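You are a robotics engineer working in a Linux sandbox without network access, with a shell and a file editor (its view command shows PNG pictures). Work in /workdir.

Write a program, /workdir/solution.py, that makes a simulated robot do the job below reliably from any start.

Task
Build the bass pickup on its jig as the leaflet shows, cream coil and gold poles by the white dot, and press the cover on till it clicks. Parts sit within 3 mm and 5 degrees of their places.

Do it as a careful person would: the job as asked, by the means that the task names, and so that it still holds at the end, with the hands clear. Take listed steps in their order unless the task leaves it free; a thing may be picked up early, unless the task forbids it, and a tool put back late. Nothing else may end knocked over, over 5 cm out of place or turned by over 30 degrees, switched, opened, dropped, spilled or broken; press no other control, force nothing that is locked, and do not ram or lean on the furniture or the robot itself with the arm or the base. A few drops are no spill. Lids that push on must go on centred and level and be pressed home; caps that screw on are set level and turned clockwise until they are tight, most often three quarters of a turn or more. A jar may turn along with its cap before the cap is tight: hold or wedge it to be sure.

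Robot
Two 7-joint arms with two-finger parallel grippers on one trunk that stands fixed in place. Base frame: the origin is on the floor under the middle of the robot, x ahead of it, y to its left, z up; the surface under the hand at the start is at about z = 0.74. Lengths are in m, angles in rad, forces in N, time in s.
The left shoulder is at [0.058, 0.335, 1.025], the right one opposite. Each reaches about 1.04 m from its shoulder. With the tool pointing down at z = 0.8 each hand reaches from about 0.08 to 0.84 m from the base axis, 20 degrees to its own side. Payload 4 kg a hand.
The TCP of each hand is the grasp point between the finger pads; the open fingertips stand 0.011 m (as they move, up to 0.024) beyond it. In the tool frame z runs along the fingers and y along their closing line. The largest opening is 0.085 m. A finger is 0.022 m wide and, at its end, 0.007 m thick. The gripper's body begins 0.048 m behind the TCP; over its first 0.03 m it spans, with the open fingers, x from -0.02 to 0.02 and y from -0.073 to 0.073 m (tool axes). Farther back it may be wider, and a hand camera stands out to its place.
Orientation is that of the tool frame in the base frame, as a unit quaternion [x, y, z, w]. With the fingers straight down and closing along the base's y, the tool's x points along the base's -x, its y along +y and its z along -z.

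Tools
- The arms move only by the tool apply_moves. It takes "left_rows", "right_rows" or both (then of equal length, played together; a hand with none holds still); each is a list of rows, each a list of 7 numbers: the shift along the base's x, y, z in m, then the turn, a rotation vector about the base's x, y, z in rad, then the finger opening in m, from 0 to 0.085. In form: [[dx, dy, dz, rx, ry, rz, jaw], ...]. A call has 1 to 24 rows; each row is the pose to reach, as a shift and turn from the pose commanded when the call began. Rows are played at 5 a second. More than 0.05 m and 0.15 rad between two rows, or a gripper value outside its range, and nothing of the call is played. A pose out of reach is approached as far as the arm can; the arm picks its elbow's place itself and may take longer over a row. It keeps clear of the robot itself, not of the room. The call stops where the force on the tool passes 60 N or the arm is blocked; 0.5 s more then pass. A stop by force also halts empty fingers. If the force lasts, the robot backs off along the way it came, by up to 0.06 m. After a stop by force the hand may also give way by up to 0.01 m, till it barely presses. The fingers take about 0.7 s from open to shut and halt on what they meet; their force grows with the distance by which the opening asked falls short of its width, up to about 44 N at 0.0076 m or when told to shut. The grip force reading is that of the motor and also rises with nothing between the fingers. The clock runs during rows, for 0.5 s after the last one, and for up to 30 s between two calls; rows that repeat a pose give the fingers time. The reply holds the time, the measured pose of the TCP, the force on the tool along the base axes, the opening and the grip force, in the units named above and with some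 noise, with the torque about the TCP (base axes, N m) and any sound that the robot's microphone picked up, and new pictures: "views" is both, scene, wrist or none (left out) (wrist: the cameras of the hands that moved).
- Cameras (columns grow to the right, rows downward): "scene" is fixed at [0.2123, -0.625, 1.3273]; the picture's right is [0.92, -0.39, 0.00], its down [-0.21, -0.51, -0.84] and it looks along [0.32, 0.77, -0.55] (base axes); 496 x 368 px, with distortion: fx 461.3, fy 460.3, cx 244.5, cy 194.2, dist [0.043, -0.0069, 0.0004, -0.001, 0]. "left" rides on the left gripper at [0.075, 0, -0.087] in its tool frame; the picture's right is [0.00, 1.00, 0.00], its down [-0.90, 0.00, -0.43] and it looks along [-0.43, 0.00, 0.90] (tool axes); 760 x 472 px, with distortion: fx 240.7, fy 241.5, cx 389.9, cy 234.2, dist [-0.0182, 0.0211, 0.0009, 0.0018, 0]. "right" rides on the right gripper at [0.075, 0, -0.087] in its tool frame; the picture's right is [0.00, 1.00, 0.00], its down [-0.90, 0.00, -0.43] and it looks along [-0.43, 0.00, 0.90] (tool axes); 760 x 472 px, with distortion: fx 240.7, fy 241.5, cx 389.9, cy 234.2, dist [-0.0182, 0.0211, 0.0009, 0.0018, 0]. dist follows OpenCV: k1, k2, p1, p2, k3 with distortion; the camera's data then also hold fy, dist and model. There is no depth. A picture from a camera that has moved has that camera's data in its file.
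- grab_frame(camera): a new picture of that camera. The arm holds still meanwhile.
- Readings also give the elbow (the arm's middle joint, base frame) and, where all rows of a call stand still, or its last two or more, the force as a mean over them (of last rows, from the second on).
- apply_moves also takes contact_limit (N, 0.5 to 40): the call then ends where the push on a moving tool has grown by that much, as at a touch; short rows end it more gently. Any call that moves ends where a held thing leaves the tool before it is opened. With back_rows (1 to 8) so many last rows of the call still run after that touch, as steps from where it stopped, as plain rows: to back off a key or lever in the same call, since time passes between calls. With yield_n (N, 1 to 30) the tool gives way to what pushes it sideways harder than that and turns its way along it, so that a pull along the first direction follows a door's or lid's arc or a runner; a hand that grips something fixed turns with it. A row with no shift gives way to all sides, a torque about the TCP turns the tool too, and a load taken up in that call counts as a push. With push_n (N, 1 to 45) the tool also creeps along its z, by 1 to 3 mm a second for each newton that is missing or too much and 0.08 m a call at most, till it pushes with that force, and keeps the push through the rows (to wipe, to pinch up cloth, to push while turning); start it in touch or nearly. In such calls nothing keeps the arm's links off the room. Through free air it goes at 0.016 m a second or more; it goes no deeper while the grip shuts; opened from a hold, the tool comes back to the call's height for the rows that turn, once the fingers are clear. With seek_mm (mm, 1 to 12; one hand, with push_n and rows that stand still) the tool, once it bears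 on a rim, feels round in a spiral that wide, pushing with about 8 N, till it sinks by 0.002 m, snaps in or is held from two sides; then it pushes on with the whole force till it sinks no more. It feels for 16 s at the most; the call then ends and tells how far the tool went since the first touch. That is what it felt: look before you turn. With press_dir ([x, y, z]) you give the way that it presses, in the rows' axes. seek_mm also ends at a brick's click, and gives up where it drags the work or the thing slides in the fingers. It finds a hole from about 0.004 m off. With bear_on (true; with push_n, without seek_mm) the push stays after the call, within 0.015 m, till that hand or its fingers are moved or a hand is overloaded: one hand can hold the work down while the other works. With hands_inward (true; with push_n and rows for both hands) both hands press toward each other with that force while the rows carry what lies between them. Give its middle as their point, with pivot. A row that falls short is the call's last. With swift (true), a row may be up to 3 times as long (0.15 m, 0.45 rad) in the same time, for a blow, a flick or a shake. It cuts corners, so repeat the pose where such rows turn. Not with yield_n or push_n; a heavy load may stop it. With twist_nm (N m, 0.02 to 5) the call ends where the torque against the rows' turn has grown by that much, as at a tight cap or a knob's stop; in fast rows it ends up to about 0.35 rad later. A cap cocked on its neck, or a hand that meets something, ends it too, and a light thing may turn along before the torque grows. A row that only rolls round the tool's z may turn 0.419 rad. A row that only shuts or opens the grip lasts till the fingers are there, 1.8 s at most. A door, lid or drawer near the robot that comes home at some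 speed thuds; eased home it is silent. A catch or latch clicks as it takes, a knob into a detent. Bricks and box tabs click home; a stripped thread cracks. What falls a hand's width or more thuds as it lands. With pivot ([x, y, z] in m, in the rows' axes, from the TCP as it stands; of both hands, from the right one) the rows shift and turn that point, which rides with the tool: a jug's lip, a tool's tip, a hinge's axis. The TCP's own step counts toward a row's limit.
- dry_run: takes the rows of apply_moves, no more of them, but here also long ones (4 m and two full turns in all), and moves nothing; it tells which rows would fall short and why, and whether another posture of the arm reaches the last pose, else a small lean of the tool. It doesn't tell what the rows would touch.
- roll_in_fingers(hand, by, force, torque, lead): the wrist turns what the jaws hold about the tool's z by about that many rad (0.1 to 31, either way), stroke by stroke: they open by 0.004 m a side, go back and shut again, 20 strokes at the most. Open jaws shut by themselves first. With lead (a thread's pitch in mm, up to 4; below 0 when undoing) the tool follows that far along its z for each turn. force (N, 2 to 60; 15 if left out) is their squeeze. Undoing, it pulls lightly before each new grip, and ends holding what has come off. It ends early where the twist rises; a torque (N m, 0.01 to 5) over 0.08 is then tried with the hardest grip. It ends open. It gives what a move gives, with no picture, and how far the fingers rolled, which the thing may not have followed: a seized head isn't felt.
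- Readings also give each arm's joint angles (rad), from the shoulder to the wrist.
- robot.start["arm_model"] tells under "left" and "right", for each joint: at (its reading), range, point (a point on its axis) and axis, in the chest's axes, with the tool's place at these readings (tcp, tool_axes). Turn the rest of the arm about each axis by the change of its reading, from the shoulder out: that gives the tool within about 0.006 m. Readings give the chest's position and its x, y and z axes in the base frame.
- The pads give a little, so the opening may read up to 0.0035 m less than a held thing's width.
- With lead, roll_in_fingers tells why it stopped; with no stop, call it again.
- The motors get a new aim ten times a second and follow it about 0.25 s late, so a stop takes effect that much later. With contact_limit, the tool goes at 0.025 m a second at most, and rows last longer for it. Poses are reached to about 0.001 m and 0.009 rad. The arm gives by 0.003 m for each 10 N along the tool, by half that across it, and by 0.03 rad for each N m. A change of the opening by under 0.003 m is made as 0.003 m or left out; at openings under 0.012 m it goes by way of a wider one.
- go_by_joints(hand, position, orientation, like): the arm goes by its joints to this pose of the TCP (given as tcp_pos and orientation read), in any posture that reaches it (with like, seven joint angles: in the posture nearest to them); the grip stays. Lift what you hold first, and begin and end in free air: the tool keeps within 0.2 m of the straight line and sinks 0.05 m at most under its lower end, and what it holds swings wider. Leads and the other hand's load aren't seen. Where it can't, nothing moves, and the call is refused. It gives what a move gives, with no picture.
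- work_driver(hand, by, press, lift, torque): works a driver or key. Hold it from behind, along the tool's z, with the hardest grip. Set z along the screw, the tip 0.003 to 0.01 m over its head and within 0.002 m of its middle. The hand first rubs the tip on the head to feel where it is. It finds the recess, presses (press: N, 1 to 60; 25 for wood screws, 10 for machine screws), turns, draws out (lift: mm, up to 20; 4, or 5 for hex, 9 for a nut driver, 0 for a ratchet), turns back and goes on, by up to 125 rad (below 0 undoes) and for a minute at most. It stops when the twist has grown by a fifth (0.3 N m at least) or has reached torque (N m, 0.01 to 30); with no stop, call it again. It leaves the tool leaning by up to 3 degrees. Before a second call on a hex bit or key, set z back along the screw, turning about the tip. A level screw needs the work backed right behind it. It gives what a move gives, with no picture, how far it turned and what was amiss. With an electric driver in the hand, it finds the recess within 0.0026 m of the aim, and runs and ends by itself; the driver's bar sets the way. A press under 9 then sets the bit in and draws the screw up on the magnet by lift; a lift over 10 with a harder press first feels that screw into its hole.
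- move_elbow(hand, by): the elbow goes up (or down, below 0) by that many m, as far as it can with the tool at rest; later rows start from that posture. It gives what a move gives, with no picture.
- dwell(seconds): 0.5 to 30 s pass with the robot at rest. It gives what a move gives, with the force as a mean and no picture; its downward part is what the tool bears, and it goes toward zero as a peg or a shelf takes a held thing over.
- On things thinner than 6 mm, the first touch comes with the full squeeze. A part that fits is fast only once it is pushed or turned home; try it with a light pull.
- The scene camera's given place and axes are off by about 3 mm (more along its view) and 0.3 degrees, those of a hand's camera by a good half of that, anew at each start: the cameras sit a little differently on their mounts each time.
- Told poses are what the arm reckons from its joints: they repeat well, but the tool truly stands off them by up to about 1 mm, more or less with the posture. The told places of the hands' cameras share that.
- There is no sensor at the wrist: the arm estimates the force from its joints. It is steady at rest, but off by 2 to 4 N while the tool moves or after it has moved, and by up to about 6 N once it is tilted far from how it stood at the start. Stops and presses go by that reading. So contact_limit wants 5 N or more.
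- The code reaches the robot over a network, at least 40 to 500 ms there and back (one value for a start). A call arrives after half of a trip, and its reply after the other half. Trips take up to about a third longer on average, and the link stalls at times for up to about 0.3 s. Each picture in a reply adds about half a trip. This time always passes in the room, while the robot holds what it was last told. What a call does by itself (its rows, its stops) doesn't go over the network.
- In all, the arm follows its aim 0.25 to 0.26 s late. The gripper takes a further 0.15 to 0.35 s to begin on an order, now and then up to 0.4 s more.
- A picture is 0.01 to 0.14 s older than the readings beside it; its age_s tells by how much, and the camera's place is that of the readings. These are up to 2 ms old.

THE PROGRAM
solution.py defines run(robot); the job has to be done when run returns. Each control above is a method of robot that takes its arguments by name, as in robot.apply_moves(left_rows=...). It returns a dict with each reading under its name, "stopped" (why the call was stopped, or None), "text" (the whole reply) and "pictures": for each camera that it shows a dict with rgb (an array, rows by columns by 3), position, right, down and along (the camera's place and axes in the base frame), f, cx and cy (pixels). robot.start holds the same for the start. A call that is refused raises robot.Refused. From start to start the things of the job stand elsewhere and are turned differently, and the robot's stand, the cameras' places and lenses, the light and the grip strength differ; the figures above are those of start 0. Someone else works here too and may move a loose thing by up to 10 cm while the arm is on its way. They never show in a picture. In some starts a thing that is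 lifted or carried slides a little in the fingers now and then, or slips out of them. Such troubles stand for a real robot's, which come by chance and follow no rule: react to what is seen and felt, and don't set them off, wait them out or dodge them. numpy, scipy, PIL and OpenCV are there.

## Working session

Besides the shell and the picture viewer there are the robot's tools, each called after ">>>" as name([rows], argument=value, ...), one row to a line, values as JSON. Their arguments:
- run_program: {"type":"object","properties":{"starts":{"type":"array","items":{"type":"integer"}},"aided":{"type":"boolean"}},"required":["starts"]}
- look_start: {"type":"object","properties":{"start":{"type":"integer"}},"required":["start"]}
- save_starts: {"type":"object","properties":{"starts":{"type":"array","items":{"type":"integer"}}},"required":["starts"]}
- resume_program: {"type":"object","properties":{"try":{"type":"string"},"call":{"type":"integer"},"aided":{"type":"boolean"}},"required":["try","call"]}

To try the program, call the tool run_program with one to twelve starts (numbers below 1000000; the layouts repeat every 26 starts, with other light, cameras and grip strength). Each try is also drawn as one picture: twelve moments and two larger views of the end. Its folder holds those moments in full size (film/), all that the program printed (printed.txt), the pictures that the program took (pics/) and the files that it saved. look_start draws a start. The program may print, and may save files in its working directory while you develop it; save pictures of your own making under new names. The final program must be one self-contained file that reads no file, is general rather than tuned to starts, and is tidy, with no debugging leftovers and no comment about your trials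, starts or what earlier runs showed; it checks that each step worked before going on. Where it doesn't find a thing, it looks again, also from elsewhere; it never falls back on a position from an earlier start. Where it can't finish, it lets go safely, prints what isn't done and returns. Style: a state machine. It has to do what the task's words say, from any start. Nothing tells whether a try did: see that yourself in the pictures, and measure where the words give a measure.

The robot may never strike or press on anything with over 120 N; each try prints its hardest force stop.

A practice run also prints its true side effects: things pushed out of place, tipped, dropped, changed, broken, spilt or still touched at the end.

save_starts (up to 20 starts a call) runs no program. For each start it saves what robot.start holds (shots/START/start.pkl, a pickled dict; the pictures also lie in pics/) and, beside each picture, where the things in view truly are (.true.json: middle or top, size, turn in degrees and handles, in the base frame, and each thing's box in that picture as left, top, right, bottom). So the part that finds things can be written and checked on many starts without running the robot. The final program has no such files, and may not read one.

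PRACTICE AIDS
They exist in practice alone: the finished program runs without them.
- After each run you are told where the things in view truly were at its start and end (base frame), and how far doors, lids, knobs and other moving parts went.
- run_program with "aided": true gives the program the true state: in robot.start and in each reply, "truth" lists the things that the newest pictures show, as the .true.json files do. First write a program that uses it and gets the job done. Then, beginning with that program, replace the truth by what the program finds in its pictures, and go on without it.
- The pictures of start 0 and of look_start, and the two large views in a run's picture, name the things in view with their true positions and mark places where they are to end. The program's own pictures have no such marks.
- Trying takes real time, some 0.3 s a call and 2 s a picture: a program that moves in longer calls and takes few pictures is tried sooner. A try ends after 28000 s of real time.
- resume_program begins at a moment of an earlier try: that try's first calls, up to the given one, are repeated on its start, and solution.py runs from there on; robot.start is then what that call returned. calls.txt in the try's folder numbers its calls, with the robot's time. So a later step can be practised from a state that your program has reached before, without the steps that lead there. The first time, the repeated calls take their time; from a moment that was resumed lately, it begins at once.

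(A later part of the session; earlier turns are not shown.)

>>> run_program(starts=[120,121,122,123,124,125,126,127,128,129,130,131])

```text
start 120: the program ran to its end; ended at 456 s after 206 calls; force stops 0; side effects: none; picture: runs/043_start120/film.png
truly, at the start (base frame, m): brass base plate middle [0.394, 0.066, 0.749], turned 55.0 degrees; ferrite bar middle [0.501, 0.009, 0.743], turned -60.0 degrees; cream coil middle [0.547, 0.319, 0.746], turned -42.0 degrees; black coil middle [0.699, 0.139, 0.746], turned -129.0 degrees; gold pole piece middle [0.502, 0.206, 0.751], turned 25.0 degrees; gold pole piece middle [0.673, -0.21, 0.751], turned -172.0 degrees; gold pole piece middle [0.482, 0.134, 0.751], turned -128.0 degrees; gold pole piece middle [0.824, -0.155, 0.751], turned -147.0 degrees; silver pole piece middle [0.582, 0.167, 0.751], turned -159.0 degrees; silver pole piece middle [0.444, -0.155, 0.751], turned -160.0 degrees; silver pole piece middle [0.529, 0.172, 0.751], turned 163.0 degrees; silver pole piece middle [0.712, 0.07, 0.751], turned -170.0 degrees; pickup cover middle [0.699, -0.083, 0.751], turned -86.0 degrees; pole holder middle [0.573, -0.13, 0.747], turned 0.0 degrees; switch tip middle [0.521, -0.499, 0.806], turned -90.0 degrees; knurled nut middle [0.521, -0.499, 0.791], turned -90.0 degrees
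truly, at the end (base frame, m): brass base plate middle [0.589, 0.035, 0.769], turned 90.0 degrees; cream coil middle [0.578, 0.035, 0.774], turned -90.0 degrees; black coil middle [0.6, 0.035, 0.774], turned -90.0 degrees; gold pole piece middle [0.578, 0.007, 0.773], turned 20.0 degrees; gold pole piece middle [0.578, 0.045, 0.773], turned -167.0 degrees; gold pole piece middle [0.578, 0.026, 0.773], turned -145.0 degrees; gold pole piece middle [0.577, 0.063, 0.773], turned -53.0 degrees; silver pole piece middle [0.599, 0.045, 0.773], turned -162.0 degrees; silver pole piece middle [0.6, 0.006, 0.773], turned -173.0 degrees; silver pole piece middle [0.6, 0.026, 0.773], turned 138.0 degrees; silver pole piece middle [0.6, 0.063, 0.773], turned 158.0 degrees; pickup cover middle [0.589, 0.035, 0.773], turned -90.0 degrees; switch tip middle [0.521, -0.499, 0.806], turned -90.0 degrees; knurled nut middle [0.521, -0.499, 0.791], turned -90.0 degrees; black knob middle [0.528, -0.549, 0.805], turned -90.0 degrees; new panel middle [0.529, -0.555, 0.784], turned -82.0 degrees
The pickup is built and its cover has clicked home.

start 121: the program ran to its end; ended at 506 s after 236 calls; force stops 0; side effects: none; picture: runs/043_start121/film.png
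truly, at the start (base frame, m): brass base plate middle [0.46, -0.134, 0.749], turned -147.0 degrees; ferrite bar middle [0.554, 0.022, 0.743], turned -171.0 degrees; cream coil middle [0.684, 0.132, 0.746], turned 52.0 degrees; black coil middle [0.777, 0.116, 0.746], turned 48.0 degrees; gold pole piece middle [0.548, -0.104, 0.751], turned -32.0 degrees; gold pole piece middle [0.558, -0.132, 0.751], turned -117.0 degrees; gold pole piece middle [0.699, -0.063, 0.751], turned 143.0 degrees; gold pole piece middle [0.495, -0.228, 0.751], turned 179.0 degrees; silver pole piece middle [0.537, 0.019, 0.757], turned 23.0 degrees; silver pole piece middle [0.775, -0.242, 0.751], turned -151.0 degrees; silver pole piece middle [0.548, -0.032, 0.751], turned 54.0 degrees; silver pole piece middle [0.499, 0.033, 0.751], turned 111.0 degrees; pickup cover middle [0.774, -0.033, 0.751], turned -100.0 degrees; pole holder middle [0.623, -0.18, 0.747], turned 0.0 degrees; switch tip middle [0.571, -0.549, 0.806], turned -90.0 degrees; knurled nut middle [0.571, -0.549, 0.791], turned -90.0 degrees
truly, at the end (base frame, m): brass base plate middle [0.638, -0.014, 0.769], turned -90.0 degrees; cream coil middle [0.627, -0.015, 0.774], turned 90.0 degrees; black coil middle [0.649, -0.014, 0.774], turned 90.0 degrees; gold pole piece middle [0.626, -0.024, 0.773], turned -37.0 degrees; gold pole piece middle [0.626, -0.005, 0.773], turned -112.0 degrees; gold pole piece middle [0.626, 0.014, 0.773], turned -141.0 degrees; gold pole piece middle [0.627, -0.043, 0.773], turned -163.0 degrees; silver pole piece middle [0.65, -0.043, 0.773], turned 6.0 degrees; silver pole piece middle [0.649, -0.023, 0.773], turned 44.0 degrees; silver pole piece middle [0.649, -0.004, 0.773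], turned 98.0 degrees; pickup cover middle [0.638, -0.014, 0.773], turned -90.0 degrees; switch tip middle [0.571, -0.549, 0.806], turned -90.0 degrees; knurled nut middle [0.571, -0.549, 0.791], turned -90.0 degrees; black knob middle [0.578, -0.599, 0.805], turned -90.0 degrees; new panel middle [0.579, -0.605, 0.784], turned -82.0 degrees; black knob middle [0.587, -0.658, 0.805], turned -90.0 degrees
The pickup is built and its cover has clicked home.

start 122: the program ran to its end; ended at 553 s after 247 calls; force stops 0; side effects: none; picture: runs/043_start122/film.png
truly, at the start (base frame, m): brass base plate middle [0.478, 0.214, 0.749], turned 109.0 degrees; ferrite bar middle [0.531, 0.007, 0.743], turned -136.0 degrees; cream coil middle [0.769, 0.123, 0.746], turned 155.0 degrees; black coil middle [0.706, 0.24, 0.746], turned 94.0 degrees; gold pole piece middle [0.677, -0.29, 0.751], turned 0.0 degrees; gold pole piece middle [0.767, 0.017, 0.751], turned 70.0 degrees; gold pole piece middle [0.779, -0.259, 0.751], turned 66.0 degrees; gold pole piece middle [0.778, -0.231, 0.751], turned -87.0 degrees; silver pole piece middle [0.53, -0.126, 0.751], turned -75.0 degrees; silver pole piece middle [0.458, -0.19, 0.751], turned 140.0 degrees; silver pole piece middle [0.476, -0.275, 0.751], turned 163.0 degrees; silver pole piece middle [0.641, 0.113, 0.751], turned 164.0 degrees; pickup cover middle [0.759, -0.073, 0.751], turned -49.0 degrees; pole holder middle [0.623, -0.18, 0.747], turned 0.0 degrees
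truly, at the end (base frame, m): brass base plate middle [0.639, -0.015, 0.769], turned 90.0 degrees; cream coil middle [0.628, -0.015, 0.774], turned 90.0 degrees; black coil middle [0.65, -0.015, 0.774], turned 90.0 degrees; gold pole piece middle [0.628, -0.044, 0.773], turned 29.0 degrees; pickup cover middle [0.639, -0.015, 0.773], turned -90.0 degrees; black knob middle [0.578, -0.599, 0.805], turned -90.0 degrees; new panel middle [0.579, -0.605, 0.784], turned -82.0 degrees; black knob middle [0.587, -0.658, 0.805], turned -90.0 degrees; knurled nut middle [0.587, -0.658, 0.791], turned -90.0 degrees; guitar body middle [0.672, -0.519, 0.774], turned -90.0 degrees; pole holder middle [0.623, -0.18, 0.747], turned 0.0 degrees
gold pole: slipped out of the fingers
The pickup is built and its cover has clicked home.

start 123: the program ran to its end; ended at 493 s after 206 calls; force stops 0; side effects: none; picture: runs/043_start123/film.png
truly, at the start (base frame, m): brass base plate middle [0.709, 0.029, 0.749], turned -49.0 degrees; ferrite bar middle [0.747, -0.086, 0.743], turned -114.0 degrees; cream coil middle [0.514, 0.185, 0.746], turned -69.0 degrees; black coil middle [0.643, 0.224, 0.746], turned -15.0 degrees; gold pole piece middle [0.43, -0.183, 0.751], turned 49.0 degrees; gold pole piece middle [0.473, -0.138, 0.751], turned 108.0 degrees; gold pole piece middle [0.386, -0.057, 0.751], turned -74.0 degrees; gold pole piece middle [0.588, -0.106, 0.751], turned 131.0 degrees; silver pole piece middle [0.432, 0.019, 0.751], turned 142.0 degrees; silver pole piece middle [0.424, -0.238, 0.751], turned 35.0 degrees; silver pole piece middle [0.531, -0.005, 0.751], turned 11.0 degrees; silver pole piece middle [0.662, -0.058,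 0.751], turned 179.0 degrees; pickup cover middle [0.705, -0.229, 0.751], turned -69.0 degrees; pole holder middle [0.573, -0.18, 0.747], turned 0.0 degrees; switch tip middle [0.521, -0.549, 0.806], turned -90.0 degrees; knurled nut middle [0.521, -0.549, 0.791], turned -90.0 degrees
truly, at the end (base frame, m): brass base plate middle [0.588, -0.015, 0.769], turned -90.0 degrees; cream coil middle [0.577, -0.015, 0.774], turned -90.0 degrees; black coil middle [0.599, -0.015, 0.774], turned -90.0 degrees; gold pole piece middle [0.577, -0.043, 0.773], turned 71.0 degrees; gold pole piece middle [0.576, -0.005, 0.773], turned 102.0 degrees; gold pole piece middle [0.577, -0.024, 0.773], turned -89.0 degrees; gold pole piece middle [0.577, 0.013, 0.773], turned 140.0 degrees; silver pole piece middle [0.6, -0.024, 0.773], turned 139.0 degrees; silver pole piece middle [0.6, -0.043, 0.773], turned 39.0 degrees; silver pole piece middle [0.6, 0.013, 0.773], turned -69.0 degrees; silver pole piece middle [0.6, -0.006, 0.773], turned -103.0 degrees; pickup cover middle [0.588, -0.015, 0.773], turned -90.0 degrees; black knob middle [0.528, -0.599, 0.805], turned -90.0 degrees; knurled nut middle [0.528, -0.599, 0.791], turned -90.0 degrees; new panel middle [0.529, -0.605, 0.784], turned -82.0 degrees; black knob middle [0.537, -0.658, 0.805], turned -90.0 degrees
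The pickup is built and its cover has clicked home.

start 124: the program ran to its end; ended at 393 s after 193 calls; force stops 0; side effects: none; picture: runs/043_start124/film.png
truly, at the start (base frame, m): brass base plate middle [0.546, 0.236, 0.749], turned -69.0 degrees; ferrite bar middle [0.489, 0.055, 0.743], turned 94.0 degrees; cream coil middle [0.63, 0.139, 0.746], turned -100.0 degrees; black coil middle [0.72, 0.236, 0.746], turned 15.0 degrees; gold pole piece middle [0.685, 0.006, 0.751], turned -145.0 degrees; gold pole piece middle [0.451, 0.005, 0.751], turned 72.0 degrees; gold pole piece middle [0.627, -0.125, 0.751], turned -139.0 degrees; gold pole piece middle [0.491, -0.058, 0.751], turned -33.0 degrees; silver pole piece middle [0.423, -0.044, 0.751], turned 13.0 degrees; silver pole piece middle [0.724, 0.156, 0.751], turned 96.0 degrees; silver pole piece middle [0.576, -0.253, 0.751], turned 116.0 degrees; silver pole piece middle [0.706, -0.032, 0.751], turned 76.0 degrees; pickup cover middle [0.701, -0.189, 0.751], turned 105.0 degrees; pole holder middle [0.573, -0.18, 0.747], turned 0.0 degrees
truly, at the end (base frame, m): brass base plate middle [0.588, -0.014, 0.769], turned -90.0 degrees; cream coil middle [0.577, -0.014, 0.774], turned -90.0 degrees; black coil middle [0.6, -0.015, 0.774], turned -90.0 degrees; gold pole piece middle [0.577, 0.014, 0.773], turned -133.0 degrees; gold pole piece middle [0.577, -0.024, 0.773], turned 49.0 degrees; gold pole piece middle [0.577, -0.005, 0.773], turned -132.0 degrees; gold pole piece middle [0.577, -0.043, 0.773], turned -41.0 degrees; silver pole piece middle [0.599, -0.043, 0.773], turned -9.0 degrees; silver pole piece middle [0.6, -0.005, 0.773], turned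 68.0 degrees; silver pole piece middle [0.6, -0.024, 0.773], turned 138.0 degrees; silver pole piece middle [0.6, 0.014, 0.773], turned 73.0 degrees; knurled nut middle [0.521, -0.549, 0.791], turned -90.0 degrees; black knob middle [0.528, -0.599, 0.805], turned -90.0 degrees; knurled nut middle [0.528, -0.599, 0.791], turned -90.0 degrees; new panel middle [0.529, -0.605, 0.784], turned -82.0 degrees; black knob middle [0.537, -0.658, 0.805], turned -90.0 degrees
base plate: slipped out of the fingers
The pickup is built and its cover has clicked home.

start 125: the program ran to its end; ended at 569 s after 246 calls; force stops 0; side effects: none; picture: runs/043_start125/film.png
truly, at the start (base frame, m): brass base plate middle [0.584, 0.312, 0.749], turned 71.0 degrees; ferrite bar middle [0.752, 0.152, 0.743], turned 99.0 degrees; cream coil middle [0.58, 0.205, 0.746], turned 20.0 degrees; black coil middle [0.714, 0.076, 0.746], turned 3.0 degrees; gold pole piece middle [0.509, -0.206, 0.751], turned 161.0 degrees; gold pole piece middle [0.68, -0.168, 0.751], turned 94.0 degrees; gold pole piece middle [0.747, -0.147, 0.751], turned 173.0 degrees; gold pole piece middle [0.47, 0.063, 0.751], turned 150.0 degrees; silver pole piece middle [0.609, 0.151, 0.751], turned -88.0 degrees; silver pole piece middle [0.418, 0.008, 0.751], turned 177.0 degrees; silver pole piece middle [0.693, -0.127, 0.751], turned 50.0 degrees; silver pole piece middle [0.655, 0.141, 0.751], turned 81.0 degrees; pickup cover middle [0.702, -0.018, 0.751], turned 66.0 degrees; pole holder middle [0.573, -0.13, 0.747], turned 0.0 degrees; switch tip middle [0.521, -0.5, 0.806], turned -90.0 degrees; knurled nut middle [0.521, -0.5, 0.791], turned -90.0 degrees
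truly, at the end (base frame, m): brass base plate middle [0.589, 0.035, 0.769], turned 90.0 degrees; cream coil middle [0.577, 0.035, 0.774], turned -90.0 degrees; black coil middle [0.6, 0.035, 0.774], turned -90.0 degrees; gold pole piece middle [0.577, 0.007, 0.773], turned 169.0 degrees; gold pole piece middle [0.577, 0.044, 0.773], turned 96.0 degrees; gold pole piece middle [0.577, 0.063, 0.773], turned -153.0 degrees; gold pole piece middle [0.577, 0.025, 0.773], turned 150.0 degrees; silver pole piece middle [0.6, 0.026, 0.773], turned -108.0 degrees; silver pole piece middle [0.6, 0.006, 0.773], turned -159.0 degrees; silver pole piece middle [0.6, 0.044, 0.773], turned 77.0 degrees; pickup cover middle [0.589, 0.035, 0.773], turned 90.0 degrees; switch tip middle [0.521, -0.5, 0.806], turned -90.0 degrees; knurled nut middle [0.521, -0.5, 0.791], turned -90.0 degrees; black knob middle [0.528, -0.549, 0.805], turned -90.0 degrees; new panel middle [0.529, -0.555, 0.784], turned -82.0 degrees; black knob middle [0.537, -0.608, 0.805], turned -90.0 degrees
base plate: slipped out of the fingers
black coil: slipped out of the fingers
black coil: is not on its seat
black coil: not where it was
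The pickup is built and its cover has clicked home.

start 126: the program ran to its end; ended at 434 s after 202 calls; force stops 0; side effects: none; picture: runs/043_start126/film.png
truly, at the start (base frame, m): brass base plate middle [0.6, 0.2, 0.749], turned 104.0 degrees; ferrite bar middle [0.534, 0.01, 0.743], turned 160.0 degrees; cream coil middle [0.621, 0.077, 0.746], turned 54.0 degrees; black coil middle [0.767, -0.082, 0.746], turned 70.0 degrees; gold pole piece middle [0.544, -0.084, 0.751], turned -37.0 degrees; gold pole piece middle [0.556, -0.301, 0.751], turned 148.0 degrees; gold pole piece middle [0.667, -0.167, 0.751], turned 26.0 degrees; gold pole piece middle [0.435, -0.091, 0.751], turned 133.0 degrees; silver pole piece middle [0.72, -0.029, 0.751], turned -8.0 degrees; silver pole piece middle [0.667, -0.298, 0.751], turned 79.0 degrees; silver pole piece middle [0.508, -0.047, 0.751], turned 121.0 degrees; silver pole piece middle [0.496, -0.217, 0.751], turned 92.0 degrees; pickup cover middle [0.77, -0.247, 0.751], turned -115.0 degrees; pole holder middle [0.623, -0.23, 0.747], turned 0.0 degrees; switch tip middle [0.571, -0.6, 0.806], turned -90.0 degrees; knurled nut middle [0.571, -0.6, 0.791], turned -90.0 degrees
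truly, at the end (base frame, m): brass base plate middle [0.639, -0.065, 0.769], turned 90.0 degrees; ferrite bar middle [0.639, -0.066, 0.765], turned 90.0 degrees; cream coil middle [0.628, -0.065, 0.774], turned 90.0 degrees; black coil middle [0.65, -0.065, 0.774], turned 90.0 degrees; gold pole piece middle [0.628, -0.056, 0.773], turned -56.0 degrees; gold pole piece middle [0.628, -0.094, 0.773], turned 140.0 degrees; silver pole piece middle [0.65, -0.037, 0.773], turned 84.0 degrees; silver pole piece middle [0.65, -0.074, 0.773], turned 123.0 degrees; pickup cover middle [0.639, -0.065, 0.773], turned -90.0 degrees; switch tip middle [0.571, -0.6, 0.806], turned -90.0 degrees; black knob middle [0.578, -0.649, 0.805], turned -90.0 degrees; knurled nut middle [0.578, -0.649, 0.791], turned -90.0 degrees; new panel middle [0.579, -0.655, 0.784], turned -82.0 degrees; black knob middle [0.587, -0.708, 0.805], turned -90.0 degrees; knurled nut middle [0.587, -0.708, 0.791], turned -90.0 degrees; guitar body middle [0.672, -0.569, 0.774], turned -90.0 degrees
The pickup is built and its cover has clicked home.

start 127: the program ran to its end; ended at 1358 s after 386 calls; force stops 0; side effects: none; picture: runs/043_start127/film.png
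truly, at the start (base frame, m): brass base plate middle [0.428, -0.145, 0.749], turned 41.0 degrees; ferrite bar middle [0.473, -0.025, 0.743], turned -47.0 degrees; cream coil middle [0.618, 0.012, 0.746], turned -172.0 degrees; black coil middle [0.729, -0.031, 0.746], turned 95.0 degrees; gold pole piece middle [0.693, -0.382, 0.751], turned -97.0 degrees; gold pole piece middle [0.835, -0.289, 0.751], turned 44.0 degrees; gold pole piece middle [0.505, -0.293, 0.751], turned -45.0 degrees; gold pole piece middle [0.772, -0.112, 0.751], turned 159.0 degrees; silver pole piece middle [0.77, -0.143, 0.751], turned 95.0 degrees; silver pole piece middle [0.557, -0.112, 0.751], turned 100.0 degrees; silver pole piece middle [0.481, -0.331, 0.751], turned 164.0 degrees; silver pole piece middle [0.584, -0.351, 0.751], turned -49.0 degrees; pickup cover middle [0.752, -0.246, 0.751], turned -78.0 degrees; pole holder middle [0.623, -0.28, 0.747], turned 0.0 degrees; switch tip middle [0.571, -0.649, 0.806], turned -90.0 degrees; knurled nut middle [0.571, -0.649, 0.791], turned -90.0 degrees
truly, at the end (base frame, m): brass base plate middle [0.638, -0.115, 0.769], turned 90.0 degrees; cream coil middle [0.627, -0.115, 0.774], turned -90.0 degrees; black coil middle [0.65, -0.116, 0.774], turned 90.0 degrees; gold pole piece middle [0.627, -0.144, 0.773], turned -16.0 degrees; silver pole piece middle [0.602, -0.291, 0.766], turned -38.0 degrees; pickup cover middle [0.752, -0.246, 0.751], turned -78.0 degrees; switch tip middle [0.571, -0.649, 0.806], turned -90.0 degrees; knurled nut middle [0.571, -0.649, 0.791], turned -90.0 degrees; black knob middle [0.578, -0.699, 0.805], turned -90.0 degrees; knurled nut middle [0.578, -0.699, 0.791], turned -90.0 degrees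; pole holder middle [0.623, -0.28, 0.747], turned 0.0 degrees; new panel middle [0.579, -0.705, 0.784], turned -82.0 degrees; black knob middle [0.587, -0.758, 0.805], turned -90.0 degrees; guitar body middle [0.673, -0.618, 0.774], turned -90.0 degrees; knurled nut middle [0.587, -0.758, 0.791], turned -90.0 degrees
silver pole: slipped out of the fingers
silver pole: not in sight
silver pole: not in sight
silver pole: not in sight
silver pole: not in sight
silver pole: not in sight
silver pole: not in sight
silver pole: not in sight
silver pole: not in sight
silver pole: not in sight
silver pole: not in sight
silver pole: not in sight
silver pole: not in sight
silver pole: not in sight
silver pole: not in sight
silver pole: cannot be got at
Stopped (cannot be got at). Not done: silver pole, cover, pressing the cover home

start 128: the program ran to its end; ended at 529 s after 226 calls; force stops 0; side effects: none; picture: runs/043_start128/film.png
truly, at the start (base frame, m): brass base plate middle [0.482, 0.133, 0.749], turned -83.0 degrees; ferrite bar middle [0.639, 0.128, 0.743], turned -167.0 degrees; cream coil middle [0.727, 0.064, 0.746], turned -161.0 degrees; black coil middle [0.768, -0.077, 0.746], turned -144.0 degrees; gold pole piece middle [0.523, -0.031, 0.751], turned 112.0 degrees; gold pole piece middle [0.735, -0.348, 0.751], turned -23.0 degrees; gold pole piece middle [0.54, -0.153, 0.751], turned 106.0 degrees; gold pole piece middle [0.592, 0.056, 0.751], turned 174.0 degrees; silver pole piece middle [0.485, 0.035, 0.751], turned -162.0 degrees; silver pole piece middle [0.538, 0.079, 0.751], turned -150.0 degrees; silver pole piece middle [0.697, -0.062, 0.751], turned 167.0 degrees; silver pole piece middle [0.486, -0.115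, 0.751], turned -143.0 degrees; pickup cover middle [0.766, -0.188, 0.751], turned 97.0 degrees; pole holder middle [0.623, -0.23, 0.747], turned 0.0 degrees; switch tip middle [0.571, -0.599, 0.806], turned -90.0 degrees
truly, at the end (base frame, m): brass base plate middle [0.638, -0.064, 0.769], turned -90.0 degrees; cream coil middle [0.627, -0.064, 0.774], turned -90.0 degrees; silver pole piece middle [0.65, -0.036, 0.773], turned -148.0 degrees; pickup cover middle [0.638, -0.064, 0.773], turned 90.0 degrees; black knob middle [0.578, -0.649, 0.805], turned -90.0 degrees; knurled nut middle [0.578, -0.649, 0.791], turned -90.0 degrees; new panel middle [0.579, -0.655, 0.784], turned -82.0 degrees; black knob middle [0.587, -0.708, 0.805], turned -90.0 degrees; knurled nut middle [0.587, -0.708, 0.791], turned -90.0 degrees; guitar body middle [0.673, -0.568, 0.774], turned -90.0 degrees; pole holder middle [0.623, -0.23, 0.747], turned 0.0 degrees
silver pole: slipped out of the fingers
The pickup is built and its cover has clicked home.

start 129: the program ran to its end; ended at 605 s after 227 calls; force stops 0; side effects: none; picture: runs/043_start129/film.png
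truly, at the start (base frame, m): brass base plate middle [0.491, 0.249, 0.749], turned -89.0 degrees; ferrite bar middle [0.594, 0.213, 0.743], turned -58.0 degrees; cream coil middle [0.568, 0.364, 0.746], turned -163.0 degrees; black coil middle [0.676, 0.267, 0.746], turned 114.0 degrees; gold pole piece middle [0.653, -0.143, 0.751], turned -114.0 degrees; gold pole piece middle [0.463, 0.027, 0.751], turned -107.0 degrees; gold pole piece middle [0.706, 0.121, 0.751], turned 175.0 degrees; gold pole piece middle [0.515, 0.003, 0.751], turned -7.0 degrees; silver pole piece middle [0.554, -0.201, 0.751], turned -161.0 degrees; silver pole piece middle [0.595, 0.203, 0.757], turned -28.0 degrees; silver pole piece middle [0.757, -0.161, 0.751], turned 35.0 degrees; silver pole piece middle [0.48, 0.114, 0.751], turned 35.0 degrees; pickup cover middle [0.729, 0.053, 0.751], turned 96.0 degrees; pole holder middle [0.573, -0.08, 0.747], turned 0.0 degrees
truly, at the end (base frame, m): brass base plate middle [0.588, 0.085, 0.769], turned -90.0 degrees; cream coil middle [0.577, 0.084, 0.774], turned 90.0 degrees; black coil middle [0.6, 0.084, 0.774], turned 90.0 degrees; gold pole piece middle [0.577, 0.094, 0.773], turned -109.0 degrees; gold pole piece middle [0.577, 0.056, 0.773], turned -101.0 degrees; gold pole piece middle [0.577, 0.113, 0.773], turned 174.0 degrees; gold pole piece middle [0.577, 0.075, 0.773], turned 35.0 degrees; silver pole piece middle [0.6, 0.075, 0.773], turned -169.0 degrees; silver pole piece middle [0.6, 0.056, 0.773], turned -47.0 degrees; silver pole piece middle [0.6, 0.093, 0.773], turned 37.0 degrees; silver pole piece middle [0.599, 0.113, 0.773], turned 7.0 degrees; pickup cover middle [0.588, 0.085, 0.773], turned 90.0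 degrees; switch tip middle [0.521, -0.45, 0.806], turned -90.0 degrees; knurled nut middle [0.521, -0.45, 0.791], turned -90.0 degrees; black knob middle [0.528, -0.499, 0.805], turned -90.0 degrees; knurled nut middle [0.528, -0.499, 0.791], turned -90.0 degrees
silver pole: slipped out of the fingers
The pickup is built and its cover has clicked home.

start 130: the program ran to its end; ended at 430 s after 196 calls; force stops 0; side effects: none; picture: runs/043_start130/film.png
truly, at the start (base frame, m): brass base plate middle [0.43, 0.239, 0.749], turned 160.0 degrees; ferrite bar middle [0.404, 0.071, 0.743], turned 92.0 degrees; cream coil middle [0.607, 0.268, 0.746], turned 177.0 degrees; black coil middle [0.713, 0.117, 0.746], turned 52.0 degrees; gold pole piece middle [0.686, -0.167, 0.751], turned -69.0 degrees; gold pole piece middle [0.398, -0.053, 0.751], turned 13.0 degrees; gold pole piece middle [0.526, 0.172, 0.751], turned -147.0 degrees; gold pole piece middle [0.492, 0.006, 0.751], turned -131.0 degrees; silver pole piece middle [0.645, 0.078, 0.751], turned -160.0 degrees; silver pole piece middle [0.52, -0.201, 0.751], turned -104.0 degrees; silver pole piece middle [0.47, -0.202, 0.751], turned 155.0 degrees; silver pole piece middle [0.464, 0.068, 0.751], turned 156.0 degrees; pickup cover middle [0.71, -0.057, 0.751], turned 178.0 degrees; pole holder middle [0.573, -0.13, 0.747], turned 0.0 degrees; switch tip middle [0.521, -0.499, 0.806], turned -90.0 degrees; pickup leaflet middle [0.883, 0.023, 0.873], turned -90.0 degrees
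truly, at the end (base frame, m): brass base plate middle [0.588, 0.035, 0.769], turned 90.0 degrees; cream coil middle [0.577, 0.035, 0.774], turned 90.0 degrees; black coil middle [0.6, 0.035, 0.774], turned 90.0 degrees; gold pole piece middle [0.577, 0.063, 0.773], turned -42.0 degrees; gold pole piece middle [0.577, 0.007, 0.773], turned -6.0 degrees; gold pole piece middle [0.577, 0.026, 0.773], turned -167.0 degrees; gold pole piece middle [0.578, 0.045, 0.773], turned -139.0 degrees; silver pole piece middle [0.6, 0.064, 0.773], turned 99.0 degrees; silver pole piece middle [0.6, 0.044, 0.773], turned -87.0 degrees; silver pole piece middle [0.6, 0.006, 0.773], turned 157.0 degrees; silver pole piece middle [0.6, 0.026, 0.773], turned 170.0 degrees; switch tip middle [0.521, -0.499, 0.806], turned -90.0 degrees; knurled nut middle [0.521, -0.499, 0.791], turned -90.0 degrees; new panel middle [0.529, -0.555, 0.784], turned -82.0 degrees; black knob middle [0.537, -0.608, 0.805], turned -90.0 degrees; knurled nut middle [0.537, -0.608, 0.791], turned -90.0 degrees
The pickup is built and its cover has clicked home.

start 131: the program ran to its end; ended at 672 s after 269 calls; force stops 0; side effects: none; picture: runs/043_start131/film.png
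truly, at the start (base frame, m): brass base plate middle [0.469, 0.155, 0.749], turned -113.0 degrees; ferrite bar middle [0.598, -0.01, 0.743], turned -6.0 degrees; cream coil middle [0.596, 0.274, 0.746], turned -118.0 degrees; black coil middle [0.719, 0.192, 0.746], turned 154.0 degrees; gold pole piece middle [0.726, -0.019, 0.751], turned 32.0 degrees; gold pole piece middle [0.582, 0.018, 0.751], turned 68.0 degrees; gold pole piece middle [0.494, -0.033, 0.751], turned 32.0 degrees; gold pole piece middle [0.447, -0.062, 0.751], turned 63.0 degrees; silver pole piece middle [0.523, 0.039, 0.751], turned 100.0 degrees; silver pole piece middle [0.557, 0.088, 0.751], turned -9.0 degrees; silver pole piece middle [0.535, -0.118, 0.751], turned -66.0 degrees; silver pole piece middle [0.627, -0.001, 0.756], turned 74.0 degrees; pickup cover middle [0.773, -0.158, 0.751], turned 10.0 degrees; pole holder middle [0.623, -0.08, 0.747], turned 0.0 degrees; switch tip middle [0.571, -0.449, 0.806], turned -90.0 degrees; knurled nut middle [0.571, -0.449, 0.791], turned -90.0 degrees
truly, at the end (base frame, m): brass base plate middle [0.638, 0.085, 0.769], turned -90.0 degrees; cream coil middle [0.627, 0.085, 0.774], turned -90.0 degrees; black coil middle [0.649, 0.085, 0.774], turned 90.0 degrees; gold pole piece middle [0.627, 0.094, 0.773], turned 96.0 degrees; gold pole piece middle [0.627, 0.113, 0.773], turned 134.0 degrees; gold pole piece middle [0.627, 0.075, 0.773], turned 42.0 degrees; gold pole piece middle [0.627, 0.056, 0.773], turned 71.0 degrees; silver pole piece middle [0.65, 0.076, 0.773], turned 112.0 degrees; silver pole piece middle [0.649, 0.095, 0.773], turned -81.0 degrees; silver pole piece middle [0.65, 0.113, 0.773], turned 17.0 degrees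; silver pole piece middle [0.65, 0.057, 0.773], turned 61.0 degrees; pickup cover middle [0.638, 0.085, 0.773], turned 90.0 degrees; switch tip middle [0.571, -0.449, 0.806], turned -90.0 degrees; knurled nut middle [0.571, -0.449, 0.791], turned -90.0 degrees; black knob middle [0.578, -0.499, 0.805], turned -90.0 degrees; knurled nut middle [0.578, -0.499, 0.791], turned -90.0 degrees
base plate: the jig is not in sight
base plate: the jig is not in sight
base plate: the jig is not in sight
base plate: not where it was
The pickup is built and its cover has clicked home.
```

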